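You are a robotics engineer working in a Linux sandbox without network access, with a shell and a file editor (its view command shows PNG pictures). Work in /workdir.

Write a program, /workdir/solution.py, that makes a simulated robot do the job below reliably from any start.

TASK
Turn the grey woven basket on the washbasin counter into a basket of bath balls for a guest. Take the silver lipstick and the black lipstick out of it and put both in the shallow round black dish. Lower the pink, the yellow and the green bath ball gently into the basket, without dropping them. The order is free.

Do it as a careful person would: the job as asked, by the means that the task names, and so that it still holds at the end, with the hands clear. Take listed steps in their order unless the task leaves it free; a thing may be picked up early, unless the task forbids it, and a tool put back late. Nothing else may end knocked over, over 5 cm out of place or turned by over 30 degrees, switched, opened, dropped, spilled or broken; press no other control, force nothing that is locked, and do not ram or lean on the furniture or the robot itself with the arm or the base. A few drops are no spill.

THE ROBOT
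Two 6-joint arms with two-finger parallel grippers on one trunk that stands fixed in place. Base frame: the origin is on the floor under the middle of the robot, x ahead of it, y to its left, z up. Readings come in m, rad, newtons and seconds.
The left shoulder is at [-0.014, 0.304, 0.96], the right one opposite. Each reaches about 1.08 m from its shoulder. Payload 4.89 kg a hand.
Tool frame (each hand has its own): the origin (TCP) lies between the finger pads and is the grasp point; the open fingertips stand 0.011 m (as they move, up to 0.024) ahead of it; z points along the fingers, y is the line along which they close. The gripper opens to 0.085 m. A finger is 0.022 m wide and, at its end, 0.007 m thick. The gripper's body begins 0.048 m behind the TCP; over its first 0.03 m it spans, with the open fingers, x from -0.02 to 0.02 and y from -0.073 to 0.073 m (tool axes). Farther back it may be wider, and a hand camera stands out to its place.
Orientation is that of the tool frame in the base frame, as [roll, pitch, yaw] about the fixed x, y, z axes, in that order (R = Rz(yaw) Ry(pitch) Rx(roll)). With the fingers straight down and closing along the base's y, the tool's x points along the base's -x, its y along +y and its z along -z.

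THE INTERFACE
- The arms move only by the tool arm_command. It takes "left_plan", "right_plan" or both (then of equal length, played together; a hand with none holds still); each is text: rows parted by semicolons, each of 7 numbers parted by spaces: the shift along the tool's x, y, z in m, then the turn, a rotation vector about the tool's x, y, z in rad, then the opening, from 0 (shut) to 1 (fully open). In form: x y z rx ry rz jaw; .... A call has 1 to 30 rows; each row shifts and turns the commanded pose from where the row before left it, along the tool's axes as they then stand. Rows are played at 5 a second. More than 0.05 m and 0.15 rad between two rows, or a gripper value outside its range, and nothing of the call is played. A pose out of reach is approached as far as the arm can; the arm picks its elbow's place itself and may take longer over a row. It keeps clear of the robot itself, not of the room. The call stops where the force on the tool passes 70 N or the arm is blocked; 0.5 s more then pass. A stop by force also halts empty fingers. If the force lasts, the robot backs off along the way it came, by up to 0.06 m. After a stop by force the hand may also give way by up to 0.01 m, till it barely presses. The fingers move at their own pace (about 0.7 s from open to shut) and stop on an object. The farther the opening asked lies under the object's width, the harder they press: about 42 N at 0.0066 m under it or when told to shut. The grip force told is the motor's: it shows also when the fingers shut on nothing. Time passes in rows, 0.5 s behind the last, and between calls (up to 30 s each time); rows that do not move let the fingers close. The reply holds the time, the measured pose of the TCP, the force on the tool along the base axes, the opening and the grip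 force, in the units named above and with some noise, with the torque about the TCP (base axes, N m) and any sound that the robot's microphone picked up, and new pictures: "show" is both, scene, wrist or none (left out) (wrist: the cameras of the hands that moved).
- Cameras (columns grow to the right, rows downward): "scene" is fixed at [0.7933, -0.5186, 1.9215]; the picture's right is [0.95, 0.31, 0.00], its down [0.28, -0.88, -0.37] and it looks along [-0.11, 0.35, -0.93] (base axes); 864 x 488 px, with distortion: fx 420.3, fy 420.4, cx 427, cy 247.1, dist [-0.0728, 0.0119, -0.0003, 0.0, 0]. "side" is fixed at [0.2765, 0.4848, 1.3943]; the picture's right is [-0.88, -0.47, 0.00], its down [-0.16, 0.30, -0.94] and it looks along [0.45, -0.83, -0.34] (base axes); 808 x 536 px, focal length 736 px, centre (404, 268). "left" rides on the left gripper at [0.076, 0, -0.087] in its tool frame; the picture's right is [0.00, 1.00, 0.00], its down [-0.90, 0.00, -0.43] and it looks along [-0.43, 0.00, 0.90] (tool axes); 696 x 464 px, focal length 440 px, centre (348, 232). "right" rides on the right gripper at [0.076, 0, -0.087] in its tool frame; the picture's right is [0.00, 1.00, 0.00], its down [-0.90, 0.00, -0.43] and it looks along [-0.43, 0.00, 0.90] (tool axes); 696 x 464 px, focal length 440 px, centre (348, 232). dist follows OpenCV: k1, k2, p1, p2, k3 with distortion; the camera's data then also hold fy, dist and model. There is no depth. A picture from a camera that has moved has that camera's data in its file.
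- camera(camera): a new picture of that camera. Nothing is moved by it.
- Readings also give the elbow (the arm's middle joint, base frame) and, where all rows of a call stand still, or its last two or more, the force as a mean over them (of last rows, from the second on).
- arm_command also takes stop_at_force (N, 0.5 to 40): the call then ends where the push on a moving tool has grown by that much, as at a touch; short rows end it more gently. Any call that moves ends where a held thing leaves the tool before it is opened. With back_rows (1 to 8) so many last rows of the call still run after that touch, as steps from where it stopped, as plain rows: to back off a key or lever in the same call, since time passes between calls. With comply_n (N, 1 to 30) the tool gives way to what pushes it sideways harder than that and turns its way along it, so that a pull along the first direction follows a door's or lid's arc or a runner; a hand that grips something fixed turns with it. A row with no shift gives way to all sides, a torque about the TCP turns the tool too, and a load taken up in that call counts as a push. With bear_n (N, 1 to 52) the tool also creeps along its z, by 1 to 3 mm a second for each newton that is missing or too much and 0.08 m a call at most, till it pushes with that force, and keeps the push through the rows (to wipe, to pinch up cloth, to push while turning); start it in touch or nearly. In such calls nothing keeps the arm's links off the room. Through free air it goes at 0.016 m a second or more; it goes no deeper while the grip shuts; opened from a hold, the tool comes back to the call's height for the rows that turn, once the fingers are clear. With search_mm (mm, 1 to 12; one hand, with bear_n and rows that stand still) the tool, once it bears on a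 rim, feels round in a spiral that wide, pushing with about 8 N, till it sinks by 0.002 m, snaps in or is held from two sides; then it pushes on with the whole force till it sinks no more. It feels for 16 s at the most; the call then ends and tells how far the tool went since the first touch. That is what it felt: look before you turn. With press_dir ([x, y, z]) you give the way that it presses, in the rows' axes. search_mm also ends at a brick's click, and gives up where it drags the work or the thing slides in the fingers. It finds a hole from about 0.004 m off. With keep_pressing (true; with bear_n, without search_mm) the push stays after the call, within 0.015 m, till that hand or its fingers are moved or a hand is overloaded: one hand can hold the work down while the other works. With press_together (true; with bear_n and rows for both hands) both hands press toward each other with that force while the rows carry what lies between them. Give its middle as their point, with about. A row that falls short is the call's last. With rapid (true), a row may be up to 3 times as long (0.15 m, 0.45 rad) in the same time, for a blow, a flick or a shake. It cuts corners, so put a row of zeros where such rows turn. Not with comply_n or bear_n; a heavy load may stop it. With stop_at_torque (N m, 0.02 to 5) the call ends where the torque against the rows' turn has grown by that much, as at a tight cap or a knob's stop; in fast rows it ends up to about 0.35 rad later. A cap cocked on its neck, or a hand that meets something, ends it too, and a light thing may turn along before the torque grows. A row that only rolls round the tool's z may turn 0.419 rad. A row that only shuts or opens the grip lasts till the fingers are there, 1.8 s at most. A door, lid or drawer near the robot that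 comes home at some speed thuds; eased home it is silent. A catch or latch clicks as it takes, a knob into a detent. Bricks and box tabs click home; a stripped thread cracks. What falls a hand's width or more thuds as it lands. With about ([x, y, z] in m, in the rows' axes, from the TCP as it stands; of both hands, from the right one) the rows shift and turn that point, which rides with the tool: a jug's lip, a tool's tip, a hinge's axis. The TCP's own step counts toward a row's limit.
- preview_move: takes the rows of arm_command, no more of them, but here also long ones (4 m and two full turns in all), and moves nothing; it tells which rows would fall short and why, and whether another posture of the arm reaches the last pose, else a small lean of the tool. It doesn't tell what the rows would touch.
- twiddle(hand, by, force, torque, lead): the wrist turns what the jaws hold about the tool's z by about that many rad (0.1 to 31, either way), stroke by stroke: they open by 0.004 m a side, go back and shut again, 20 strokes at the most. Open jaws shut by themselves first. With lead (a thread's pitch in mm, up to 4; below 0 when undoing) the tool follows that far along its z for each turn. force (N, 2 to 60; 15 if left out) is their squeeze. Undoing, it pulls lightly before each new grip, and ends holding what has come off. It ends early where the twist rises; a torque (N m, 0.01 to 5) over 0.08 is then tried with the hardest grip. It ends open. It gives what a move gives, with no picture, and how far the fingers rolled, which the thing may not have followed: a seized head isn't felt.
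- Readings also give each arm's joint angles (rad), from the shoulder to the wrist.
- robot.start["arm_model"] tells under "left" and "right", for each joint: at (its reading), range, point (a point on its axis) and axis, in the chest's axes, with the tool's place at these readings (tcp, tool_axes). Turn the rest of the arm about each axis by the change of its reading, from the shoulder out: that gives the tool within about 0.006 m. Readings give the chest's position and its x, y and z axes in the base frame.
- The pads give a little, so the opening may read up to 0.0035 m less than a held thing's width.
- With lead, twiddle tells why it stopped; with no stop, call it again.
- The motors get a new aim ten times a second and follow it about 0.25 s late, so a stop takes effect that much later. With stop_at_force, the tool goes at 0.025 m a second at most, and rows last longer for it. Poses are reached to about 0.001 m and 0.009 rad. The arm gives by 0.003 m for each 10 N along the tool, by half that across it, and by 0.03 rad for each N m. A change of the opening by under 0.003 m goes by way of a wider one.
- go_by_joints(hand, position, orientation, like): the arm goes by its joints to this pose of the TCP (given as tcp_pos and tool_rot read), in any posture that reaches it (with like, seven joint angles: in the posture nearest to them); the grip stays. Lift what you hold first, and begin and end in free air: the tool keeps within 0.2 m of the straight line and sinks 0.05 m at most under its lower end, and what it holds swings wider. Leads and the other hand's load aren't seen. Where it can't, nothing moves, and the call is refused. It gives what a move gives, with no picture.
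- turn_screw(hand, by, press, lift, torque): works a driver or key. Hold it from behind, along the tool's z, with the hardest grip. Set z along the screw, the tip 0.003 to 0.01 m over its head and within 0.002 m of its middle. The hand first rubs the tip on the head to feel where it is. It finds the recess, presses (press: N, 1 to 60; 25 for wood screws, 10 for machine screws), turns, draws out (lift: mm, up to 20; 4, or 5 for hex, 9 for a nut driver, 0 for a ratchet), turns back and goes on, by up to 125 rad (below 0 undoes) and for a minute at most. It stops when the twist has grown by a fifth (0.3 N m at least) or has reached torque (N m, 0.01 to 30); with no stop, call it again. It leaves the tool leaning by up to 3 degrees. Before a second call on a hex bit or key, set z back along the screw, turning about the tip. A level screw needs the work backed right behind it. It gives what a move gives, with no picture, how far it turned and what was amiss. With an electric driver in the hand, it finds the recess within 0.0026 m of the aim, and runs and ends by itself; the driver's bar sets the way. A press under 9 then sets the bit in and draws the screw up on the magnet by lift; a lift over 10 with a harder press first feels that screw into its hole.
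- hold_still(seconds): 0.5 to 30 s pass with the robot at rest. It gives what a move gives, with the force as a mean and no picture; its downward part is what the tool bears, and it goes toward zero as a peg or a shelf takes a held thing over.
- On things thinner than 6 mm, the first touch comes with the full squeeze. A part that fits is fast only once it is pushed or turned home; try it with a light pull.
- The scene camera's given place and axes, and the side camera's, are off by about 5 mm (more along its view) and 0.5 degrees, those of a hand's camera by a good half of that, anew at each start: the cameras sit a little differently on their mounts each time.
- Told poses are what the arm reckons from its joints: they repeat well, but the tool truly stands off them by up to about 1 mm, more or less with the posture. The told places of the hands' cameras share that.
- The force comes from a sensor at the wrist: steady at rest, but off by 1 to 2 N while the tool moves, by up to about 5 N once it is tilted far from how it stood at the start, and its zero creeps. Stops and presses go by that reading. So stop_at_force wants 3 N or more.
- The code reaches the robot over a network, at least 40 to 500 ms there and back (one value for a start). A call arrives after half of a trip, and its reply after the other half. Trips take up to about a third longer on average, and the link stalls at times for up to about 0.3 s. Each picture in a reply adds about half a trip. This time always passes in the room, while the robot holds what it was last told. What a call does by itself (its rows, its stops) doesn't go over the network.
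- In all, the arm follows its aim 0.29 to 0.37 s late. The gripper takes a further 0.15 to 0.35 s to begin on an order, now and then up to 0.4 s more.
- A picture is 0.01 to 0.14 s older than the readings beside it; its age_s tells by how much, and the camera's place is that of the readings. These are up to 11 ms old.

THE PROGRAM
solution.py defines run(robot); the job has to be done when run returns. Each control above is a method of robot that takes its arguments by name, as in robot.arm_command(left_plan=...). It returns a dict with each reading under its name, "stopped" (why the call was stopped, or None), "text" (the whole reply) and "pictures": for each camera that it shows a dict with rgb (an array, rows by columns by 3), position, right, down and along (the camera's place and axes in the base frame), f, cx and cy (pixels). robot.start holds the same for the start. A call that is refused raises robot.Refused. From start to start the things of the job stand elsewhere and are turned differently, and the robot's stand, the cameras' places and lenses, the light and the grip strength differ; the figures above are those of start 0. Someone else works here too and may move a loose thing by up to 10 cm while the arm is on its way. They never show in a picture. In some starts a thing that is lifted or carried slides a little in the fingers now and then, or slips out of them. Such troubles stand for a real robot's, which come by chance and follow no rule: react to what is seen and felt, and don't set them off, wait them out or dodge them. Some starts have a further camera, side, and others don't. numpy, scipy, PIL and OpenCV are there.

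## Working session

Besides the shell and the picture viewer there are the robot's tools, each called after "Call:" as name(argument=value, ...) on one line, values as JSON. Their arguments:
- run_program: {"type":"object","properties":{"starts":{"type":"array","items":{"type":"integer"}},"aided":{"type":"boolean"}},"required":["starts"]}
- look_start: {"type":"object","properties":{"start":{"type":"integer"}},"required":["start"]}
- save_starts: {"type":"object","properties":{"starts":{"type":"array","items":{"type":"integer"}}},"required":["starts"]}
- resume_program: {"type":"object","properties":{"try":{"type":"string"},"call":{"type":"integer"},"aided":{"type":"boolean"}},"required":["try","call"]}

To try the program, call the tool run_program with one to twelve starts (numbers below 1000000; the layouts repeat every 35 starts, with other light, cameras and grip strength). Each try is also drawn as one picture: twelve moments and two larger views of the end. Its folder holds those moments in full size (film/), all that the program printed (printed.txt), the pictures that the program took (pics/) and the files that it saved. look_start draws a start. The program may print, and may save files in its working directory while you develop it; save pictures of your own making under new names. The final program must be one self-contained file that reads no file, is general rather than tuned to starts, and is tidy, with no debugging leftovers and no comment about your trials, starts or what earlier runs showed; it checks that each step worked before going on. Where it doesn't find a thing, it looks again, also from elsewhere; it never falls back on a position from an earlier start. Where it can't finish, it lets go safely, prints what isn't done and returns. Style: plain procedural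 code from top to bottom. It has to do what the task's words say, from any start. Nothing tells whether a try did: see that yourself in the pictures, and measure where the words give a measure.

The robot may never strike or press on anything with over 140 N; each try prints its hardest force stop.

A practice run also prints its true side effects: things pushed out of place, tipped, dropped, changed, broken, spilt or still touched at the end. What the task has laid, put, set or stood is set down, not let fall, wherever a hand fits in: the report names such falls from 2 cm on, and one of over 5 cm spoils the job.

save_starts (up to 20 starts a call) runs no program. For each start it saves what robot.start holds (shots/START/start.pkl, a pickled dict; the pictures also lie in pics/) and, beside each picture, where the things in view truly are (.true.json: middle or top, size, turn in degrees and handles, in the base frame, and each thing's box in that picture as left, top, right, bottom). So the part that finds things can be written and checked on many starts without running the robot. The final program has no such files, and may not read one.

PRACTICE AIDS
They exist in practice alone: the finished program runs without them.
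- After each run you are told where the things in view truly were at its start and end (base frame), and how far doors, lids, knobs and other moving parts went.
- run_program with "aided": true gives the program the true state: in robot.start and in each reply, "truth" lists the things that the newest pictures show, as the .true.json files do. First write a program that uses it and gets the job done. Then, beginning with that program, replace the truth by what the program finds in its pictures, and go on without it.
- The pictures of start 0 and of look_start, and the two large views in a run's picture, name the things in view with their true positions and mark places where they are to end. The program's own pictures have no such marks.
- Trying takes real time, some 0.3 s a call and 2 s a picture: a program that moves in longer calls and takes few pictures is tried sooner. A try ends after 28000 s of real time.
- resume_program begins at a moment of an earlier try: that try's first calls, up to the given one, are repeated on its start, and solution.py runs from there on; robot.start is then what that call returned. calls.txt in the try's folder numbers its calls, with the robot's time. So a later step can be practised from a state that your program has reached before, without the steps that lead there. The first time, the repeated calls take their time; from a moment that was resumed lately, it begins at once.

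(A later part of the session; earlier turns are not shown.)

```bash
cd /workdir; ls; cat build.sh; wc -l src/*; ls runs | tail -30
```

```text
build.sh
cf.py
dbg1.py
e1.py
ex1.py
ex2.py
ex3.py
ex4.py
ex5.py
exlib.py
fake.py
fake_sol.py
feas.py
hv.py
lk.py
ov.py
pads.py
pics
pl.py
replay.py
runs
shots
solution.py
src
start0
t_ball.py
t_cnt.py
t_cnt2.py
t_fp.py
t_fp2.py
t_geo.py
t_geo2.py
t_geo3.py
t_geo4.py
t_ik.py
t_pad.py
t_post.py
tl.py
v
vt.py
#!/bin/bash
# build.sh final | log | aided
cd /workdir/src
case "$1" in
 aided) cat a_head.py c_robot.py d_plan.py e_task.py z_table.py z_aided.py z_log.py;;
 log) cat a_head.py b1_match.py b2_shapes.py b3_see.py c_robot.py d_plan.py e_task.py z_log.py;;
 *) cat a_head.py b1_match.py b2_shapes.py b3_see.py c_robot.py d_plan.py e_task.py;;
esac > ../${2:-solution.py}
  108 src/a_head.py
   94 src/b1_match.py
   63 src/b2_shapes.py
  282 src/b3_see.py
  313 src/c_robot.py
  260 src/d_plan.py
  258 src/e_task.py
   56 src/z_aided.py
   39 src/z_log.py
    3 src/z_table.py
 1476 total
003_start0
004_start0
005_start0
006_start0
007_start0
008_start0
009_start0
009_start1
009_start2
009_start5
009_start6
009_start9
010_start10
010_start12
010_start13
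010_start21
010_start23
010_start3
010_start31
010_start7
```

```bash
cd /workdir; cat src/a_head.py src/b1_match.py src/b2_shapes.py
```

```text
"""Empty the basket of its two lipsticks into the dish, then lower the three bath balls into it.

The counter is found in the fixed camera's picture and the loose things with a hand camera. Each
grasp, set-down and path is chosen by a search that keeps hand and arm clear of the room, and each
is looked at again just before it is made and checked afterwards. Lengths are in m, angles in rad.
"""
from functools import lru_cache
from types import SimpleNamespace

import cv2
import numpy as np
from scipy.optimize import linear_sum_assignment
from scipy.sparse.csgraph import dijkstra
from scipy.spatial.transform import Rotation

UP = np.array([0.0, 0.0, 1.0])

# The furniture, in the counter's own frame: the origin is its back corner at the side wall,
# u points toward the mirror, v toward the side wall, and heights count from its top.
COUNTER_Z = 0.85
COUNTER_SIZE = (0.516, 0.98)
BASIN_MIDDLE, BASIN_RADII, BASIN_RIM = (-0.256, -0.489), (0.238, 0.270), 0.02
KEEP_OUT = np.array([
    [[0.0, -2.0, -1.0], [1.0, 2.0, 2.0]],         # mirror wall
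    [[-0.36, 0.0, -1.0], [1.0, 2.0, 2.0]],        # side wall
    [[-1.2, -2.0, -1.0], [1.0, -0.96, 2.0]],      # far wall
    [[-0.555, 0.0, -1.0], [0.0, 2.0, 0.235]],     # shelf
    [[-0.48, -0.01, 0.22], [0.0, 2.0, 0.45]],     # what stands on the shelf
    [[-0.88, 0.10, 0.48], [0.0, 2.0, 2.0]],       # water heater
    [[-0.09, -0.33, 0.0], [0.0, 0.0, 0.195]],     # toiletries along the mirror
    [[-0.21, -0.53, 0.0], [0.0, -0.45, 0.13]],    # tap
], np.float32)

# The things of the job.
BASKET_INNER = np.array([0.0595, 0.0495])         # half length and half width
BASKET_WALL, BASKET_HEIGHT = 0.0037, 0.088
FLOOR_Z, RIM_Z = COUNTER_Z + 0.004, COUNTER_Z + BASKET_HEIGHT
DISH_RADIUS, DISH_HEIGHT, POST_RADIUS, POST_HEIGHT = 0.0545, 0.022, 0.0045, 0.125
POST_PLACES = DISH_RADIUS * np.c_[np.cos(np.radians(range(0, 360, 3))), np.sin(np.radians(range(0, 360, 3)))]
BALL_RADIUS, BALL_MIDDLE = 0.025, 0.022           # a ball stands on a small flat
STICK_RADIUS, STICK_LENGTH, CAP_RADIUS, CAP_LENGTH = 0.0105, 0.072, 0.0102, 0.044
STICK_TOP_Z = FLOOR_Z + STICK_LENGTH
DISH_FLOOR_Z = COUNTER_Z + 0.005
BALL_TINTS = {"pink": (0.07, -0.17), "yellow": (-0.02, 0.08), "green": (-0.17, -0.045)}      # log R/G and G/B
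COLOURS = tuple(BALL_TINTS)
SPOTS = (np.arange(-17, 18) * 0.002, np.arange(-12, 13) * 0.002)      # places for a ball along and across the basket
SURVEY_POINTS = [(-0.29, -0.14, 0.44), (-0.16, -0.15, 0.32), (-0.42, -0.13, 0.3), (-0.4, -0.35, 0.4), (-0.3, -0.8, 0.4)]

BLURS = (1, 1.6, 3, 6)                            # edges are matched at these tolerances, in pixels
GLARE = np.log(238)                               # a brighter pixel has lost its tint

# The hand.
FULL_OPENING = 0.085
CAMERA_PLACE = np.array([0.076, 0.0, -0.087])
STICK_OPENING, BALL_OPENING, RELEASE_OPENING = 0.028, 0.062, 0.054
BALL_GRIP = 0.004                                 # how far the fingertips reach past a ball's middle
EMPTY_HOVER, BALL_HOVER, STICK_HOVER = RIM_Z + 0.045, RIM_Z + 0.065, RIM_Z + 0.09
LIFT_STEP = 0.00025                               # heights over the basket's floor are tabulated in these steps
ROOM_MARGIN, ARM_MARGIN, PATH_MARGIN = 0.008, 0.012, 0.008


class Setback(Exception):
    """A step did not work out; the job looks again and goes on from what it sees."""


def unit(v):
    return v / np.linalg.norm(v, axis=-1, keepdims=True)


def at_height(xy, z):
    xy = np.asarray(xy, float)[..., :2]
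    return np.concatenate([xy, np.broadcast_to(np.asarray(z, float)[..., None], xy.shape[:-1] + (1,))], -1)


def apart(a, b):
    """Distance as seen from above."""
    return np.linalg.norm(np.asarray(a)[..., :2] - np.asarray(b)[..., :2], axis=-1)


def to_local(frame, points):
    """Base x and y in the axes of a frame (x, y, turn)."""
    c, s = float(np.cos(frame[2])), float(np.sin(frame[2]))
    x, y = points[..., 0] - float(frame[0]), points[..., 1] - float(frame[1])
    return np.stack([c * x + s * y, c * y - s * x], -1)


def to_base(frame, points):
    c, s = np.cos(frame[2]), np.sin(frame[2])
    points = np.asarray(points, float)
    x, y = points[..., 0], points[..., 1]
    return np.stack([frame[0] + c * x - s * y, frame[1] + s * x + c * y], -1)


def combinations(*values):
    return np.stack(np.meshgrid(*values, indexing="ij"), -1).reshape(-1, len(values))


def ring(count):
    angles = np.arange(count) * 2 * np.pi / count
    return np.stack([np.cos(angles), np.sin(angles)], -1)


def in_basket(job, point):
    return job.basket is not None and np.all(np.abs(to_local(job.basket, point)) < BASKET_INNER + BASKET_WALL / 2, -1)


def in_dish(job, point):
    return job.dish is not None and apart(point, job.dish) < DISH_RADIUS - 0.008


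# ---------------------------------------------------------------- matching outlines to pictures

def read_view(picture, mounting=(0, 0, 0, 0)):
    """A picture made ready for matching. Pixels are complex numbers, and edges carry twice their angle."""
    axes = Rotation.from_euler("z", mounting[2]).as_matrix() @ [picture["right"], picture["down"], picture["along"]]
    rgb = picture["rgb"].astype(np.float32)
    slopes = []
    for blur in (1.2, 4.0):
        smooth = cv2.GaussianBlur(np.log(rgb + 70), (0, 0), blur)
        slopes.append((cv2.Sobel(smooth, -1, 1, 0) + 1j * cv2.Sobel(smooth, -1, 0, 1)) / 8)
    slope = np.sqrt(np.mean(slopes[0] ** 2, -1)) + 1e-9
    faint = max(2.0 * np.median(np.abs(slope)), 0.004)
    ridges = cv2.Canny(*((100 * part / faint).astype(np.int16) for part in (slope.real, slope.imag)), 80, 80, L2gradient=True)
    crisp = np.maximum(np.mean((slopes[0] - slopes[1]) * slopes[0].conj(), -1).real / np.abs(slope), 0)
    edges = (ridges > 0) * crisp ** 2 / (crisp ** 2 + faint ** 2) * (slope / np.abs(slope)) ** 2
    parts = np.dstack([edges.real, edges.imag]).astype(np.float32)
    seen = np.zeros(rgb.shape[:2], np.uint8)
    seen[3:-3, 3:-3] = 1
    return SimpleNamespace(
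        position=picture["position"] - np.delete(mounting, 2) @ axes, axes=axes.T, focal=picture["f"],
        centre=picture["cx"] + 1j * picture["cy"], bend=np.zeros(2) if picture.get("dist") is None else picture["dist"][:2],
        edges={blur: (cv2.GaussianBlur(parts, (0, 0), blur) * 2.5 * blur).view(np.complex64)[..., 0] for blur in BLURS},
        colour=np.log(cv2.GaussianBlur(rgb, (0, 0), 1.5) + 4), seen=seen)


def pixels(view, points):
    local = (np.asarray(points, np.float32) - view.position.astype(np.float32)) @ view.axes.astype(np.float32)
    spot = (local[..., 0] + np.complex64(1j) * local[..., 1]) / np.maximum(local[..., 2], 0.001)
    square = np.minimum(np.abs(spot) ** 2, 3)
    return spot * (view.focal * (1 + square * (view.bend[0] + square * view.bend[1]))) + view.centre


def sample(image, spots):
    rows = np.clip(spots.imag + 0.5, 0, image.shape[0] - 1).astype(np.int32)
    return image[rows, np.clip(spots.real + 0.5, 0, image.shape[1] - 1).astype(np.int32)]


def pieces(*lines):
    """Cut lines, each given by its points, into straight pieces: an array of piece, end and coordinate."""
    return np.concatenate([np.stack([line[..., :-1, :], line[..., 1:, :]], -2) for line in lines], -3)


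def circle(radii, count):
    return (radii * ring(count))[np.arange(count + 1) % count]


def match(view, outlines, blur, past=False):
    """For many outlines: how well the parts in view lie on edges (1 at best), and what share is in view."""
    ends = pixels(view, outlines)
    middle, along = (ends[..., 0] + ends[..., 1]) / 2, ends[..., 1] - ends[..., 0]
    length = np.minimum(np.abs(along), view.focal) + 1e-6
    agreement = -(sample(view.edges[blur], middle) * (along.conj() / length) ** 2).real
    seen = sample(view.seen, middle) * length
    if past:
        seen *= view.open_to(outlines.mean(-2))
    whole = length.sum(-1)
    return np.sum(np.clip(agreement, -0.5, 1) * seen, -1) / (seen.sum(-1) + 0.1 * whole), seen.sum(-1) / whole


def fit(view, shape, seeds, steps, pixel, keep=1, past=False, least_share=0.0, pull=0.0, anchor=0.0):
    """Find the poses in which a shape fits the picture, best first, each with its score and its share in view.

    The best few seeds are improved in ever finer steps; pixel is the size of the first steps in the picture.
    With past, what the basket hides does not count. pull draws a pose toward the anchor.
    """
    def scores(poses, size):
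        blur = min(BLURS, key=lambda value: abs(np.log(value / (0.6 * size))))
        parts = [match(view, shape(part), blur, past) for part in np.array_split(poses, len(poses) // 2000 + 1)]
        score, share = np.concatenate(parts, 1)
        away = np.sum(((poses - anchor) / np.maximum(steps, 1e-6)) ** 2, -1)
        return score - np.maximum(least_share - share, 0) - pull * away, score, share

    if not len(seeds):
        return []
    seeds, steps, poses = np.atleast_2d(seeds), np.asarray(steps), []
    merit = scores(seeds, pixel)[0]
    while len(poses) < keep and np.isfinite(merit.max()):
        poses.append(seeds[np.argmax(merit)])
        merit[np.all(np.abs(seeds - poses[-1]) <= 2.5 * steps + 1e-9, -1)] = -np.inf
    poses, moves = np.array(poses), combinations(*([0, -1, 1] if step else [0] for step in steps)) * steps
    for scale in np.repeat(0.5 ** np.arange(max(np.log2(pixel), 0) + 2), 3):
        near = poses[:, None] + scale * moves
        merit = scores(near.reshape(-1, len(steps)), scale * pixel)[0].reshape(len(poses), -1)
        poses = near[np.arange(len(poses)), np.argmax(merit, 1)]
    merit, score, share = scores(poses, 2.5)
    return [SimpleNamespace(pose=poses[row], score=score[row], share=share[row]) for row in np.argsort(-merit)]


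def moved_by(frames, outline):
    """An outline of local x, y and height, put in many frames (x, y, turn)."""
    flat = to_base(frames.T[:, :, None, None], outline)
    return at_height(flat, outline[..., 2])


# ---------------------------------------------------------------- outlines

def pad_outline():
    """The light strip and the far edges of both finger pads of the open hand, in the tool frame."""
    lines = [((0.011, 0.0441, -0.026), (0.011, 0.0441, 0.005), 9), ((0.011, 0.049, -0.026), (0.011, 0.049, 0.005), 9),
             ((0.007, 0.0426, 0.011), (-0.007, 0.0426, 0.011), 5), ((-0.011, 0.0426, 0.007), (-0.011, 0.0426, -0.027), 7)]
    lines += 3 * [((0.011, 0.044, z), (0.011, 0.048, z), 3) for z in (-0.0268, 0.0074)]
    return pieces(*(np.linspace(*line) * (1, side, 1) for line in lines for side in (1, -1)))


def counter_outline():
    """The basin and the four edges of the counter, about the basin's middle."""
    corners = np.array([(0, 0), (0, 1), (1, 1), (1, 0), (0, 0)]) * -np.array(COUNTER_SIZE) - BASIN_MIDDLE
    edges = [at_height(np.linspace(a, b, int(apart(a, b) / 0.025)), COUNTER_Z) for a, b in zip(corners, corners[1:])]
    return pieces(*2 * [at_height(circle(np.array(BASIN_RADII), 64), COUNTER_Z + 0.008)], *edges)


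def rim_outline(margin, count):
    """A rectangle round the basket's opening, without the rounded corners."""
    corners = np.array([(1, 1), (-1, 1), (-1, -1), (1, -1), (1, 1)]) * (BASKET_INNER + margin)
    sides = [np.linspace(0.94 * a + 0.06 * b, 0.06 * a + 0.94 * b, count + 1) for a, b in zip(corners, corners[1:])]
    return pieces(*at_height(sides, RIM_Z))


def basket_outlines(view, frames):
    """The rim's inner edge, and of each side the edge that stands out against what lies behind it."""
    inner = moved_by(frames, rim_outline(0, 12))
    outward = unit(np.cross(inner[..., 1:, :] - inner[..., :1, :], UP))
    far = np.sum((view.position - inner[..., :1, :]) * outward, -1, keepdims=True) < 0
    return np.concatenate([inner, inner + BASKET_WALL * far * outward], 1)


def discs(centres, axes, radii, count):
    """Circles about many centres, each square to its axis."""
    first = unit(np.cross(axes, (0.6, 0.8, 0.01)))
    spokes = circle(1, count)
    return centres[:, None] + np.reshape(radii, (-1, 1, 1)) * (spokes @ np.stack([first, np.cross(axes, first)], 1))


def sphere_rims(view, centres, radius):
    sight = centres - view.position
    share = np.minimum(radius ** 2 / np.sum(sight ** 2, -1), 0.9)
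    return discs(centres - share[:, None] * sight, unit(sight), radius * np.sqrt(1 - share), 32)


def ball_outlines(view, centres, up=UP):
    """Bath balls have flat ends and full shoulders."""
    spokes = sphere_rims(view, centres, BALL_RADIUS) - centres[:, None]
    rise = (spokes @ up)[..., None] ** 2 / BALL_RADIUS ** 2
    return pieces(centres[:, None] + 0.0015 * up + spokes * (0.984 + 0.4 * rise * (1 - rise) - 0.044 * rise))


def rod_sides(view, starts, ends, radius, count):
    aside = radius * unit(np.cross(ends - starts, ends - view.position))
    return [np.linspace(starts + side * aside, ends + side * aside, count + 1, axis=1) for side in (1, -1)]


def stick_outlines(view, sticks):
    """The top and the sides of the caps of many lipsticks, each given by its bottom and its top."""
    tops, axes = sticks[:, 1], unit(sticks[:, 1] - sticks[:, 0])
    return pieces(discs(tops, axes, CAP_RADIUS, 20), *rod_sides(view, tops - CAP_LENGTH * axes, tops, CAP_RADIUS, 8))
```

```bash
cd /workdir; cat src/b3_see.py
```

```text
# ---------------------------------------------------------------- finding things

def pixel_size(view, z):
    """The width that a pixel covers at height z, about the middle of the picture."""
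    return (view.position[2] - z) / max(-view.axes[2, 2], 0.5) / view.focal


def ground_spots(job, view, z, spacing):
    """The places at height z over the free part of the counter that every so many pixels show."""
    rows, columns = np.nonzero(view.seen[::spacing, ::spacing])
    spots = (spacing * (columns + 1j * rows) - view.centre) / view.focal
    rays = unit(np.c_[spots.real, spots.imag, np.ones(len(spots))] @ view.axes.T)
    rays = rays[rays[:, 2] < -0.6]
    places = view.position + rays * (z - view.position[2]) / rays[:, 2:]
    on_counter = np.all(to_local(job.counter, places) > np.negative(COUNTER_SIZE), -1) & (basin_gap(job, places) > 0)
    return places[on_counter & (room_gap(job, places) > 0)]


def past_basket(job, view, points):
    """Whether the camera sees points past the walls of the basket."""
    if job.basket is None:
        return np.ones(points.shape[:-1], bool)
    to_rim = np.maximum(RIM_Z - points[..., 2:], 0) / (view.position[2] - points[..., 2:]) * (view.position - points)
    inside = [in_basket(job, points + share * to_rim) for share in (0, 0.5, 1)]
    return (inside[0] == inside[1]) & (inside[0] == inside[2])


def colours_at(view, points):
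    """The colours at those points that are in view, as logarithms and against the colour of the counter."""
    spots = pixels(view, points)
    return sample(view.colour, spots)[(sample(view.seen, spots) > 0) & view.open_to(points)] - view.white


def share_of(tests):
    return np.sum(tests) / (len(tests) + 1)


def can_miss(job, view, point):
    """Whether a thing that does not show at this point counts as gone: it would be seen from well above.

    After repeated setbacks only a survey decides that, so that one poor view cannot block the job.
    """
    sight = view.position - point
    return (job.surveying or job.setbacks_in_a_row < 2) and 0.72 * np.linalg.norm(sight) < sight[2] < 0.5


def hide(view, points):
    spots = pixels(view, points).ravel()
    hull = cv2.convexHull(np.c_[spots.real, spots.imag].astype(np.int32))
    cv2.fillConvexPoly(view.seen, hull, 0)
    cv2.polylines(view.seen, [hull], True, 0, 9)


def camera_mounting(reading, hand):
    """How far a hand's camera is shifted and rolled from its told place, from where it sees the open fingers."""
    place, turn = measured_pose(reading, hand)
    view = read_view(reading["pictures"][hand])
    outline = (place + pad_outline() @ turn.T - view.position) @ view.axes
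    view.position, view.axes = np.zeros(3), np.eye(3)
    shifts = np.arange(-8, 9) * 0.0012
    pads = fit(view, lambda poses: moved_by(poses, outline) + poses[:, 3, None, None, None] * UP,
               combinations(shifts, shifts, [0], shifts), [0.0012, 0.0012, 0.01, 0.0012], 4, keep=6)[0]
    return pads.pose if pads.score > 0.5 else np.zeros(4)


def find_counter(view):
    """The counter's frame from a picture of the room, or None: first the basin within reach, then the edges."""
    outline, pixel = counter_outline(), 0.012 * view.focal / (view.position[2] - COUNTER_Z)
    seeds = combinations(np.arange(0, 1.2, 0.012), np.arange(-1.2, 1.2, 0.012), headings(12)[:6])
    basins = fit(view, lambda poses: moved_by(poses, outline[:64:2]), seeds[apart(seeds, (0, 0)) < 1.15],
                 [0.012, 0.012, 0.3], pixel, keep=8)
    seeds = [(*basin.pose[:2], np.arctan2(basin.pose[1], basin.pose[0]) + turn)
             for basin in basins for turn in np.radians(np.arange(-90, 90, 2))]
    best = fit(view, lambda poses: moved_by(poses, outline), seeds, [0.008, 0.008, 0.02], 0.7 * pixel, keep=10)[0]
    if best.score > 0.45 and best.share > 0.2:
        return np.r_[to_base(best.pose, np.negative(BASIN_MIDDLE)), best.pose[2]]
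    return None


def see_counter(job, view):
    """Correct the counter's frame, which the fixed cameras give only roughly."""
    outline, shifts = counter_outline(), np.arange(-8, 9) * 0.005
    seeds = np.r_[to_base(job.counter, BASIN_MIDDLE), job.counter[2]] + combinations(shifts, shifts, 1.5 * shifts)
    best = fit(view, lambda poses: moved_by(poses, outline), seeds, [0.004, 0.004, 0.008],
               0.005 / pixel_size(view, COUNTER_Z), keep=8)[0]
    if best.score > 0.42 and best.share > 0.15:
        job.counter, job.doubt = np.r_[to_base(best.pose, np.negative(BASIN_MIDDLE)), best.pose[2]], 0.0


def basket_near(view, frame):
    """The best fit of the basket near a frame, with the score of its weakest side in view."""
    shifts = np.arange(-2, 3) * 0.003
    best = fit(view, lambda poses: basket_outlines(view, poses), frame + combinations(shifts, shifts, [0]),
               [0.001, 0.001, 0.015], 0.001 / pixel_size(view, RIM_Z), keep=9, pull=0.001, anchor=frame)[0]
    scores, shares = match(view, basket_outlines(view, best.pose[None]).reshape(2, 4, -1, 2, 3), 3)
    best.weakest = np.min(scores.max(0), where=shares.min(0) > 0.5, initial=1)
    return best


def see_basket(job, view):
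    def dark(best):
        return share_of(colours_at(view, moved_by(best.pose[None], rim_outline(-0.004, 8))[0, :, 0])[:, 0] < 0) > 0.55

    if job.basket is not None:
        best = basket_near(view, job.basket)
        if best.share > 0.55 and best.score > 0.33 and best.weakest > 0.3:
            job.basket = best.pose
        elif best.share > 0.5 and (best.score < 0.25 or best.weakest < 0.15) and can_miss(job, view, at_height(job.basket, RIM_Z)):
            job.basket = None
    if job.basket is None:
        size, outline = 5 * pixel_size(view, RIM_Z), rim_outline(BASKET_WALL / 2, 5)
        seeds = [(x, y, turn) for x, y, _ in ground_spots(job, view, RIM_Z, 10) for turn in headings(60)[:30]]
        rough = fit(view, lambda poses: moved_by(poses, outline), seeds, [size, size, 0.05], 8, keep=6, least_share=0.75)
        found = sorted((basket_near(view, each.pose) for each in rough), key=lambda best: -best.score)
        job.basket = next((best.pose for best in found
                           if best.share > 0.8 and best.score > 0.38 and best.weakest > 0.35 and dark(best)), None)


def see_dish(job, view):
    def dark(best):
        inside = colours_at(view, at_height(best.pose[:2] + (DISH_RADIUS - 0.009) * ring(32), rim))
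        return share_of(inside[:, 1] < -0.5) > 0.5

    def shape(poses):
        return pieces(at_height(poses[:, None, :2] + circle(DISH_RADIUS, 48), rim))

    rim = COUNTER_Z + DISH_HEIGHT
    size = pixel_size(view, rim)
    if job.dish is not None:
        best = fit(view, shape, job.dish, [0.002, 0.002], 0.002 / size, past=True)[0]
        if best.score > 0.48 and best.share > 0.5 and dark(best):
            job.dish = best.pose
        elif best.share > 0.5 and (best.score < 0.36 or not dark(best)) and can_miss(job, view, at_height(job.dish, rim)):
            job.dish = None
    if job.dish is None:
        job.post_votes = np.zeros((2, len(POST_PLACES)))
        found = fit(view, shape, ground_spots(job, view, rim, 5)[:, :2], [5 * size] * 2, 5, keep=4, past=True, least_share=0.5)
        job.dish = next((best.pose for best in found if best.score > 0.52 and best.share > 0.5 and dark(best)), None)
    if job.dish is not None:
        see_post(job, view)


def see_post(job, view):
    """Add up, for each place round the dish's rim, how much it looks like the foot of a dark upright post."""
    feet, tops = (at_height(job.dish + POST_PLACES, COUNTER_Z + height) for height in (DISH_HEIGHT + 0.005, POST_HEIGHT - 0.005))
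    score, share = match(view, pieces(*rod_sides(view, feet, tops, POST_RADIUS, 12)), 3, past=True)
    light = np.array([share_of(colours_at(view, line)[:, 1] > -0.2) for line in np.linspace(feet, tops, 12, axis=1)])
    weight = share * np.minimum(np.abs(pixels(view, tops) - pixels(view, feet)), 120)
    job.post_votes += weight * (score - light), weight
    belief = (job.post_votes[0] + 20) / (job.post_votes[1] + 40)
    job.posts = list(job.dish + POST_PLACES[belief > belief.max() - 0.1])


def tint_misfits(colours):
    """How unlike each of the balls these colours are; under 1 is a match. Shade makes a colour warmer."""
    tints = -np.diff(colours, axis=-1)[..., None, :] - list(BALL_TINTS.values())
    return np.hypot(tints @ (0.88, -0.47) / 0.055, (tints @ (0.47, 0.88) - 0.05) / 0.15)


def ball_misfits(view, centre):
    """How unlike each of the balls a place looks. A ball is lighter than its surroundings; glare has no tint."""
    face = colours_at(view, np.vstack([sphere_rims(view, centre[None], share * BALL_RADIUS)[0] for share in (0.3, 0.6, 0.85)]))
    around = colours_at(view, sphere_rims(view, centre[None], 1.25 * BALL_RADIUS)[0])
    if len(face) < 30 or share_of(around[:, 1] < np.percentile(face[:, 1], 70) - 0.15) < 0.4:
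        return np.full(len(COLOURS), 9.0)
    face = face[(face[:, 1] > -0.9) & (face[:, 1] > np.percentile(face[:, 1], 70) - 0.5)]
    tinted = face[np.max(face + view.white, -1) < GLARE]
    return np.median(tint_misfits(tinted), 0) if len(tinted) > 10 else np.full(len(COLOURS), 0.9 if len(face) > 20 else 9.0)


def see_balls(job, view):
    def shape(poses):
        return ball_outlines(view, poses)

    level = COUNTER_Z + BALL_MIDDLE
    spots, size = ground_spots(job, view, level + 0.003, 5), 5 * pixel_size(view, level)
    colours = sample(view.colour, pixels(view, spots))
    spots = spots[(tint_misfits(colours - view.white).min(-1) < 1) & (colours[:, 1] > view.white[1] - 0.5) | (colours.max(-1) > GLARE)]
    seeds = np.vstack([spots + height * unit(view.position - spots) for height in (0, 0.012, 0.03)])
    found = [best for best in fit(view, shape, seeds, [size, size, 0.003], 5, keep=10, past=True, least_share=0.4) if best.score > 0.5]
    shifts = combinations(np.arange(-4, 5) * 0.002, np.arange(-4, 5) * 0.002, [0, 0.006])
    for ball in job.balls.values():
        near = fit(view, shape, ball + shifts, [0.002, 0.002, 0.002], 5, past=True, pull=0.001, anchor=ball)
        found += [best for best in near if best.score > 0.33]
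    centres, costs = [], []
    for best in sorted(found, key=lambda each: -each.score):
        misfits = ball_misfits(view, best.pose)
        alone = all(np.linalg.norm(best.pose - centre) > 0.035 for centre in centres)
        if best.share > 0.45 and alone and misfits.min() < 1 and -0.02 < best.pose[2] - level < 0.07:
            centres.append(best.pose)
            costs.append([misfit - 0.5 * (name in job.balls and apart(best.pose, job.balls[name]) < 0.015)
                          + 9 * bool(job.load and job.load.colour == name) for name, misfit in zip(COLOURS, misfits)])
    for name, ball in list(job.balls.items()):
        in_view = match(view, shape(ball[None]), 1, past=True)[1][0] > 0.75
        if in_view and can_miss(job, view, ball) and ball_misfits(view, ball).min() > 1.3:
            del job.balls[name]
    for row, column in zip(*linear_sum_assignment(np.minimum(np.reshape(costs, (-1, len(COLOURS))), 2))):
        if costs[row][column] < 1.2:
            centre = centres[row]
            rest = FLOOR_Z + BALL_MIDDLE if in_basket(job, centre) else level
            if centre[2] < rest + 0.008 or not in_basket(job, centre):
                centre = centre + (rest - centre[2]) * (centre - view.position) / (centre - view.position)[2]
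            job.balls = {name: ball for name, ball in job.balls.items() if apart(ball, centre) > 0.015}
            job.balls[COLOURS[column]] = centre


def golden(view, stick):
    """The share of a lipstick's base that shows gold."""
    axis = unit(stick[1] - stick[0])
    base = discs(stick[0] + np.linspace(0.003, 0.028, 12)[:, None] * axis, np.tile(axis, (12, 1)), STICK_RADIUS, 24)
    return share_of(colours_at(view, base.reshape(-1, 3)) @ (1, 0, -1) > 0.5)


def see_sticks(job, view):
    def upright(tops):
        return tops[:, None] - np.array([STICK_LENGTH * UP, 0 * UP])

    size, kept = pixel_size(view, STICK_TOP_Z), []
    for stick in job.sticks:
        best = fit(view, lambda poses: stick_outlines(view, stick + poses[:, None]), np.zeros(3), [0.002, 0.002, 0], 0.002 / size, past=True)[0]
        if best.score > 0.52 and best.share > 0.6:
            kept.append(stick + best.pose)
        elif best.score > 0.38 or best.share < 0.8 or not can_miss(job, view, stick[1]):
            kept.append(stick)
    job.sticks = kept
    if "lipstick" in missing(job):
        found = fit(view, lambda poses: stick_outlines(view, upright(poses)), ground_spots(job, view, STICK_TOP_Z, 4),
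                    [4 * size, 4 * size, 0], 4, keep=8, past=True, least_share=0.6)
        for best in found:
            best.stick = upright(best.pose[None])[0]
            best.score += 0.2 * min(golden(view, best.stick) / 0.05, 1)
        for best in sorted(found, key=lambda each: -each.score):
            clear = all(rod_gap(best.stick.mean(0), *stick) > 0.016 for stick in job.sticks)
            if best.score > 0.74 and best.share > 0.6 and clear and "lipstick" in missing(job):
                job.sticks.append(best.stick)


def see_load(job, view, place, turn):
    """Find how a held ball lies between the fingers, and hide what is held from the other searches."""
    load = job.load
    if load.colour:
        shifts = np.arange(-8, 9) * 0.002
        best = fit(view, lambda poses: ball_outlines(view, place + poses @ turn.T, turn @ load.up), held_centre() + combinations(shifts, [0], shifts),
                   [0.001, 0, 0.001], 5, keep=4, pull=0.0005, anchor=load.spheres[0, :3])[0]
        if best.score > 0.35:
            load.spheres[0, :3] = best.pose
    hide(view, sphere_rims(view, place + load.spheres[:, :3] @ turn.T, load.spheres[0, 3] + 0.003))


def look(job):
    """Take a picture with the working hand, and bring what is known of the things up to date."""
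    view = read_view(job.robot.camera(camera=job.hand)["pictures"][job.hand], job.mountings[job.hand])
    place, turn = measured_pose(job.reading, job.hand)
    width = job.reading[job.hand + "_opening"]
    finger = finger_points(round(width, 3))
    pad = combinations([-0.011, 0.011], [width / 2], [tip_ahead(width), -0.035])
    for side in (1, -1):
        hide(view, place + np.vstack([finger[finger[:, 1] > 0], pad]) * (1, side, 1) @ turn.T)
    if job.load:
        see_load(job, view, place, turn)
    if job.doubt:
        see_counter(job, view)
    view.open_to = lambda points: past_basket(job, view, points)
    ground = ground_spots(job, view, COUNTER_Z, 8)
    colours = sample(view.colour, pixels(view, ground[view.open_to(ground)]))
    if len(colours) > 150:
        job.whites[job.hand].append(np.percentile(colours, 60, axis=0))
    whites = np.array(job.whites[job.hand] or [np.percentile(view.colour, 60, axis=(0, 1))])
    view.white = np.median(whites - whites[:, 1:2], 0) + whites[-1, 1]
    for see in (see_basket, see_dish, see_balls, see_sticks):
        see(job, view)


def first_look(job):
    """Calibrate the hand cameras and find the counter, with any camera that shows it."""
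    job.mountings = {hand: camera_mounting(job.robot.start, hand) for hand in job.arms}
    for camera in 2 * [name for name in ("scene", "side", "right", "left") if name in job.robot.start["pictures"]]:
        job.counter = find_counter(read_view(job.robot.camera(camera=camera)["pictures"][camera]))
        if job.counter is not None:
            return
```

```bash
cd /workdir; cat src/c_robot.py
```

```text
# ---------------------------------------------------------------- the robot's shape and reach

def finger_joint(width):
    """Sideways place and height behind the TCP of the joint that carries a finger."""
    side = width / 2 + 0.0075
    return side, 0.0775 - np.sqrt(0.0575 ** 2 - (side - 0.0132) ** 2)


def tip_ahead(width):
    return 0.0445 - finger_joint(width)[1]


@lru_cache(maxsize=None)
def finger_points(width):
    """Points along the outer edges of both fingers and their links, in the tool frame."""
    side, joint = finger_joint(width)
    swing = np.arcsin(0.037 / 0.0575) - np.arcsin((side - 0.0132) / 0.0575)
    crank = (0.0371 + 0.0315 * np.cos(swing) + 0.0038 * np.sin(swing),
             0.0835 - 0.0315 * np.sin(swing) + 0.0038 * np.cos(swing))
    pad, tip = width / 2, -tip_ahead(width)
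    outer = [(0.011, pad, tip), (0.011, pad + 0.0065, tip), (0.011, pad + 0.0125, tip + 0.006),
             (0.011, pad + 0.0125, tip + 0.037), (0.0135, pad + 0.0145, tip + 0.039),
             (0.0135, side + 0.021, joint + 0.001), (0.0135, side + 0.0242, joint + 0.0055), (0.0135, *crank)]
    inner = [(0.0195, side + 0.0055, joint - 0.004), (0.0195, 0.019, 0.074)]
    back = [(0.0, y, h) for _, y, h in outer[1:4]]
    points = []
    for line, spacing in ((outer, 0.0035), (back, 0.006), (inner, 0.012)):
        for a, b in zip(line, line[1:]):
            count = int(np.linalg.norm(np.subtract(a, b)) / spacing) + 1
            points.extend(np.linspace(a, b, count, endpoint=False))
        points.append(line[-1])
    return np.unique(np.concatenate([np.array(points) * (sx, sy, -1) for sx in (1, -1) for sy in (1, -1)]), axis=0)


def hand_spheres(width):
    """The whole hand as rows of x, y, z and radius in the tool frame."""
    fingers = finger_points(round(width, 4))
    body = [(0, y, -h, r) for y, h, r in ((0, 0.066, 0.02), (0.022, 0.08, 0.023), (-0.022, 0.08, 0.023))]
    body += [(0, 0, -h, 0.041) for h in (0.115, 0.14, 0.165)]
    body += [(-0.042, y, -h, 0.019) for y in (-0.008, 0.008) for h in (0.092, 0.112)]
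    body += [(0.08, 0, -0.1, 0.024), (0.05, 0, -0.115, 0.012)]
    return np.vstack([np.c_[fingers, np.zeros(len(fingers))], body])


def read_arm(start, hand):
    """Link lengths from the arm's model. The left arm is handled as the mirror image of a right one."""
    model = start["arm_model"][hand]
    point, axis = np.array(model["point"]), np.array(model["axis"])
    mirror = np.array([1.0, 1.0 if hand == "right" else -1.0, 1.0])
    offsets = (point - point[0]) @ axis[1] * mirror[1]
    return SimpleNamespace(
        mirror=mirror, base=(point[0] + start["chest position"]) * mirror,
        upper_offset=offsets[1], fore_offset=offsets[3], wrist_offset=offsets[5],
        upper=np.linalg.norm(np.cross(point[3] - point[1], axis[1])), fore=np.linalg.norm(point[4] - point[3]),
        wrist=abs((point[6] - point[5]) @ axis[5]), tool=abs((model["tcp"] - point[5]) @ axis[6]),
        limits=np.array(model["range"])[[0, 1, 3, 4, 5, 6]])


def wrist_axes(arm, places, pointing):
    """For mirrored tool places and directions: wrist centre, arm heading, arm plane's normal, wrist link."""
    centre = places - arm.tool * pointing
    away = centre - arm.base
    heading = np.arctan2(away[:, 1], away[:, 0]) - np.arcsin(np.minimum(arm.wrist_offset / apart(centre, arm.base), 1))
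    normal = np.stack([-np.sin(heading), np.cos(heading), 0 * heading], -1)
    return centre, heading, normal, unit(np.cross(pointing, normal))


def posture(arm, places, turns):
    """Joint angles, whether they are usable, and the arm as spheres, for many tool poses."""
    pointing, across = turns[:, :, 2] * arm.mirror, turns[:, :, 0] * arm.mirror
    centre, heading, normal, link = wrist_axes(arm, places * arm.mirror, pointing)
    ahead = np.cross(normal, UP)
    wrist = centre - arm.wrist * link
    out, up = np.sum((wrist - arm.base) * ahead, -1), wrist[:, 2] - arm.base[2]
    bend = np.arccos(np.clip((out ** 2 + up ** 2 - arm.upper ** 2 - arm.fore ** 2) / (2 * arm.upper * arm.fore), -1, 1))
    lift = np.arctan2(out, up) - np.arctan2(arm.fore * np.sin(bend), arm.upper + arm.fore * np.cos(bend))
    dip = np.arctan2(-link[:, 2], np.sum(link * ahead, -1))
    swing = np.arccos(np.clip(np.sum(pointing * normal, -1), -1, 1))
    roll = np.arctan2(np.sum(across * np.cross(link, pointing), -1), -np.sum(across * link, -1))
    joints = np.stack([heading, lift, bend, lift + bend - dip, swing, roll], -1)
    usable = np.all((joints > arm.limits[:, 0] + 0.12) & (joints < arm.limits[:, 1] - 0.12), -1)
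    usable &= (bend > 0.25) & (np.sin(swing) > 0.4)
    upper = arm.upper * (np.sin(lift)[:, None] * ahead + np.cos(lift)[:, None] * UP)
    shoulder, elbow = arm.base + arm.upper_offset * normal, arm.base + upper + arm.fore_offset * normal
    fore_end = wrist + (arm.fore_offset - arm.wrist_offset) * normal
    links = [(shoulder, shoulder + upper, 0.064, 6), (shoulder + upper, elbow, 0.064, 3),
             (elbow, fore_end, 0.044, 10), (fore_end - 0.02 * normal, wrist, 0.042, 5),
             (wrist - 0.02 * link, centre, 0.042, 4), (centre - 0.02 * pointing, centre + 0.05 * pointing, 0.042, 3)]
    spheres = np.concatenate([np.linspace(a, b, count, axis=1) for a, b, _, count in links], 1) * arm.mirror
    radii = np.concatenate([[radius] * count for _, _, radius, count in links])
    return joints, usable, spheres, radii


def rolled(arm, places, pointing, roll):
    """Tool orientations from the fingers' direction and the angle of the last joint."""
    mirrored = pointing * arm.mirror
    link = wrist_axes(arm, places * arm.mirror, mirrored)[3]
    across = (np.sin(roll)[:, None] * np.cross(link, mirrored) - np.cos(roll)[:, None] * link) * arm.mirror
    return np.stack([across, np.cross(pointing, across), pointing], -1)


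def hand_turns(angles):
    """Fingers-down orientations for rows of heading of the tool's x, lean about its x and lean about its y."""
    return Rotation.from_euler("ZXY", np.asarray(angles) + (0, np.pi, 0)).as_matrix()


def placed(places, turns, points):
    """Tool frame points in the base frame for many poses."""
    return (places[:, None] + points @ turns.transpose(0, 2, 1)).astype(np.float32)


# ---------------------------------------------------------------- clearances

def box_gap(points, low, high):
    return np.linalg.norm(np.maximum(np.maximum(low - points, points - high), 0), axis=-1)


def upright_gap(sideways, above):
    """Distance to an upright body, from the distances to its outline and over its top."""
    return np.hypot(np.maximum(sideways, 0), np.maximum(above, 0)) + np.minimum(np.maximum(sideways, above), 0)


def rod_gap(points, a, b):
    along = np.clip((points - a) @ (b - a) / np.sum((b - a) ** 2), 0, 1)
    return np.linalg.norm(points - a - along[..., None] * (b - a), axis=-1)


def room_gap(job, points):
    local = np.concatenate([to_local(job.counter, points), points[..., 2:] - COUNTER_Z], -1)
    return np.min([box_gap(local, low, high) for low, high in KEEP_OUT], 0) - job.doubt


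def basin_gap(job, points):
    return (np.linalg.norm((to_local(job.counter, points) - BASIN_MIDDLE) / BASIN_RADII, axis=-1) - 1) * min(BASIN_RADII)


def thing_gap(job, points, skip):
    """Distance to the counter top and to what stands on it, apart from the thing to skip."""
    height = points[..., 2] - COUNTER_Z
    gaps = [upright_gap(-COUNTER_SIZE[0] - to_local(job.counter, points)[..., 0], height),
            upright_gap(basin_gap(job, points), height - BASIN_RIM)]
    if job.basket is not None and skip is not job.basket:
        beyond = np.max(np.abs(to_local(job.basket, points)) - BASKET_INNER - BASKET_WALL / 2, -1)
        gaps += [upright_gap(np.abs(beyond) - BASKET_WALL / 2, height - BASKET_HEIGHT),
                 upright_gap(beyond, points[..., 2] - FLOOR_Z)]
    if job.dish is not None:
        gaps.append(upright_gap(np.abs(apart(points, job.dish) - DISH_RADIUS) - 0.003, height - DISH_HEIGHT))
        gaps += [upright_gap(apart(points, post) - POST_RADIUS - 0.004, height - POST_HEIGHT - 0.005)
                 for post in job.posts]
    gaps += [np.linalg.norm(points - ball, axis=-1) - BALL_RADIUS for ball in job.balls.values()
             if ball is not skip and not (skip is job.basket and in_basket(job, ball))]
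    for stick in job.sticks:
        if stick is not skip:
            inset = unit(stick[1] - stick[0]) * 0.007
            gaps.append(rod_gap(points, stick[0] + inset, stick[1] - inset) - STICK_RADIUS - 0.001)
    return np.min(gaps, 0)


def clearance(job, hand, places, turns, width, skip=None, load=()):
    """For many poses: slack toward the room and the other arm (below 0 where unusable), and gap to the things."""
    slack, gap = np.full(len(places), -1.0), np.full(len(places), -1.0)
    _, usable, spheres, radii = posture(job.arms[hand], places, turns)
    body = np.vstack([hand_spheres(width), *load])
    own = hand_spheres(width)
    coarse = own[(own[:, 3] > 0) | (np.arange(len(own)) % 3 == 0)]
    other = job.resting[hand]
    for rows in np.array_split(np.flatnonzero(usable), usable.sum() // 500 + 1):
        arm = spheres[rows].astype(np.float32)
        between = np.linalg.norm(arm[:, ::2, None] - other[:, :3], axis=-1) - radii[::2, None] - other[:, 3]
        slack[rows] = np.minimum(np.min(room_gap(job, arm) - radii, 1) - ARM_MARGIN, between.min((1, 2)) - 0.04)
        rows, arm = rows[slack[rows] > -0.02], arm[slack[rows] > -0.02]
        room = room_gap(job, placed(places[rows], turns[rows], coarse[:, :3])) - coarse[:, 3]
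        slack[rows] = np.minimum(slack[rows], room.min(1) - ROOM_MARGIN)
        slack[rows] = np.minimum(slack[rows], np.min(thing_gap(job, arm[:, 9:], skip) - radii[9:], 1) - ARM_MARGIN)
        rows = rows[slack[rows] > -0.02]
        gap[rows] = np.min(thing_gap(job, placed(places[rows], turns[rows], body[:, :3]), skip) - body[:, 3], 1)
    return slack, gap


def strain(job, hand, places, turns, slack):
    """Cost of poses for being near the room, near the end of reach, or far round from the present wrist angle."""
    arm = job.arms[hand]
    joints = posture(arm, places, turns)[0]
    now = posture(arm, *(part[None] for part in job.aim[hand]))[0][0]
    cost = 40 * np.maximum(0.02 - slack, 0) + 1.5 * np.maximum(0.6 - joints[:, 2], 0)
    cost += 0.08 * np.abs(joints[:, 5] - now[5]) + 0.5 * (hand != job.hand)
    cost += 0.4 * (np.einsum("nij,ij->n", turns, job.aim[hand][1]) < 2.997)
    return np.where(slack >= 0, cost, np.inf)


def rate(job, hand, places, turns, width, hover, wanted, skip=None, load=()):
    """Cost of working at poses that are reached straight down from the hover height; wanted is a roomy gap."""
    cost = np.full(len(places), np.inf)
    slack, gap = clearance(job, hand, places, turns, width, skip, load)
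    rows = np.flatnonzero((slack >= 0) & (gap > -0.0005))
    above = clearance(job, hand, at_height(places[rows], hover), turns[rows], width, skip, load)[0]
    cost[rows] = strain(job, hand, places[rows], turns[rows], np.minimum(slack[rows], above))
    return cost + 4 * np.maximum(1 - gap / wanted, 0) ** 2


# ---------------------------------------------------------------- moving

def measured_pose(reading, hand):
    turn = Rotation.from_euler("xyz", reading[hand + "_tool_rot"]).as_matrix()
    return np.array(reading[hand + "_tcp_pos"], float), turn


def straight(arm, a, b, step, turn_step):
    """Poses along the straight way from pose a to pose b, with the last joint turning evenly."""
    rolls = posture(arm, np.array([a[0], b[0]]), np.array([a[1], b[1]]))[0][:, 5]
    fine = np.linspace(0, 1, 9)
    for _ in range(2):
        places = a[0] + fine[:, None] * (b[0] - a[0])
        pointing = unit(a[1][:, 2] + fine[:, None] * (b[1][:, 2] - a[1][:, 2]))
        turns = rolled(arm, places, pointing, rolls[0] + fine * (rolls[1] - rolls[0]))
        sweep = Rotation.from_matrix(turns[:-1].transpose(0, 2, 1) @ turns[1:]).magnitude().max() * (len(fine) - 1)
        fine = np.linspace(0, 1, int(max(np.linalg.norm(b[0] - a[0]) / step, sweep / turn_step)) + 2)
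    return places, turns


def command(job, hand, rows, **options):
    jaw = np.clip(job.width[hand] / FULL_OPENING, 0, 1)
    plan = "; ".join(" ".join("%.5f" % value for value in (*row, jaw)) for row in rows)
    try:
        job.reading = job.robot.arm_command(**{hand + "_plan": plan}, **options)
    except job.robot.Refused as refusal:
        raise Setback("a move was refused: %s" % refusal)
    return job.reading["stopped"]


def move(job, place, turn=None, step=0.04, touch=None):
    """Move the working hand straight to a pose. With touch (N), stop at contact; tells if it stopped.

    Rows count from the commanded pose, which is not told: it is tracked, and drawn toward the readings.
    """
    hand = job.hand
    start = job.aim[hand]
    goal = (place, start[1] if turn is None else turn)
    places, turns = straight(job.arms[hand], start, goal, step, 0.12)
    back = turns[:-1].transpose(0, 2, 1)
    rows = np.c_[np.einsum("nij,nj->ni", back, np.diff(places, axis=0)), Rotation.from_matrix(back @ turns[1:]).as_rotvec()]
    options = {"stop_at_force": touch} if touch else {}
    for first in range(0, len(rows), 30):
        stopped = command(job, hand, rows[first:first + 30], **options)
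        reached = measured_pose(job.reading, hand)
        if stopped or np.linalg.norm(reached[0] - places[min(first + 30, len(rows))]) > 0.006:
            job.aim[hand] = reached
            if not touch:
                raise Setback("a move ended early: %s" % (stopped or "the hand fell short"))
            return True
    job.aim[hand] = ((goal[0] + reached[0]) / 2, Rotation.from_matrix([goal[1], reached[1]]).mean().as_matrix())
    return False


def set_opening(job, width):
    """Open or shut the working hand and return the width that it then reads."""
    job.width[job.hand] = width
    command(job, job.hand, [[0] * 6] * 2)
    return job.reading[job.hand + "_opening"]


def travel(job, place, turn):
    """Take the working hand to a pose in free air, by way of other poses where the straight way isn't clear."""
    hand, arm = job.hand, job.arms[job.hand]
    width = job.reading[hand + "_opening"] if job.load else job.width[hand]
    load = job.load.spheres if job.load else ()
    ends = np.array([job.aim[hand][0], place]), np.array([job.aim[hand][1], turn])
    rolls = posture(arm, *ends)[0][:, 5]
    random = np.random.default_rng(0)
    share = np.r_[[0, 1] * 3, random.random(150)]
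    shift = np.vstack([np.outer([0.02, 0.02, 0.05, 0.05, 0.1, 0.1], UP), random.normal((0, 0, 0.05), 0.08, (150, 3))])
    places = ends[0][0] + share[:, None] * (ends[0][1] - ends[0][0]) + shift
    pointing = ends[1][0, :, 2] + share[:, None] * (ends[1][1, :, 2] - ends[1][0, :, 2])
    pointing[6:] += random.normal(0, 0.15, (150, 3))
    share[6:] = np.clip(share[6:] + random.normal(0, 0.4, 150), 0, 1)
    turns = rolled(arm, places, unit(pointing), rolls[0] + share * (rolls[1] - rolls[0]))
    places, turns = np.vstack([ends[0], places]), np.vstack([ends[1], turns])
    slack, gap = clearance(job, hand, places, turns, width, load=load)
    keep = np.r_[0, 1, 2 + np.flatnonzero((slack[2:] > 0) & (gap[2:] > PATH_MARGIN))[:50]]
    places, turns, slack, gap = places[keep], turns[keep], slack[keep], gap[keep]
    rolls = posture(arm, places, turns)[0][:, 5]
    length = np.linalg.norm(places[:, None] - places, axis=-1) + 0.03 * np.abs(rolls[:, None] - rolls) + 0.03
    clear = set()
    for _ in range(300):
        total, before = dijkstra(length, indices=0, return_predecessors=True)
        if not np.isfinite(total[1]):
            break
        route = [1]
        while route[0] != 0:
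            route.insert(0, before[route[0]])
        for a, b in zip(route, route[1:]):
            if (a, b) not in clear:
                way = straight(arm, (places[a], turns[a]), (places[b], turns[b]), 0.01, 0.1)
                way_slack, way_gap = clearance(job, hand, *way, width, load=load)
                if (way_slack.min() < min(0, slack[a], slack[b]) - 0.002
                        or way_gap.min() < min(PATH_MARGIN, gap[a], gap[b]) - 0.001):
                    length[a, b] = length[b, a] = 0
                    break
                clear.add((a, b))
        else:
            for node in route[1:]:
                move(job, places[node], turns[node], step=0.03 if job.load else 0.04)
            return
    raise Setback("no clear way for the %s hand" % hand)


def take_over(job, hand):
    """Make this the working hand; the other one first goes back to where it began."""
    if hand != job.hand:
        travel(job, *job.home[job.hand])
        job.hand = hand
```

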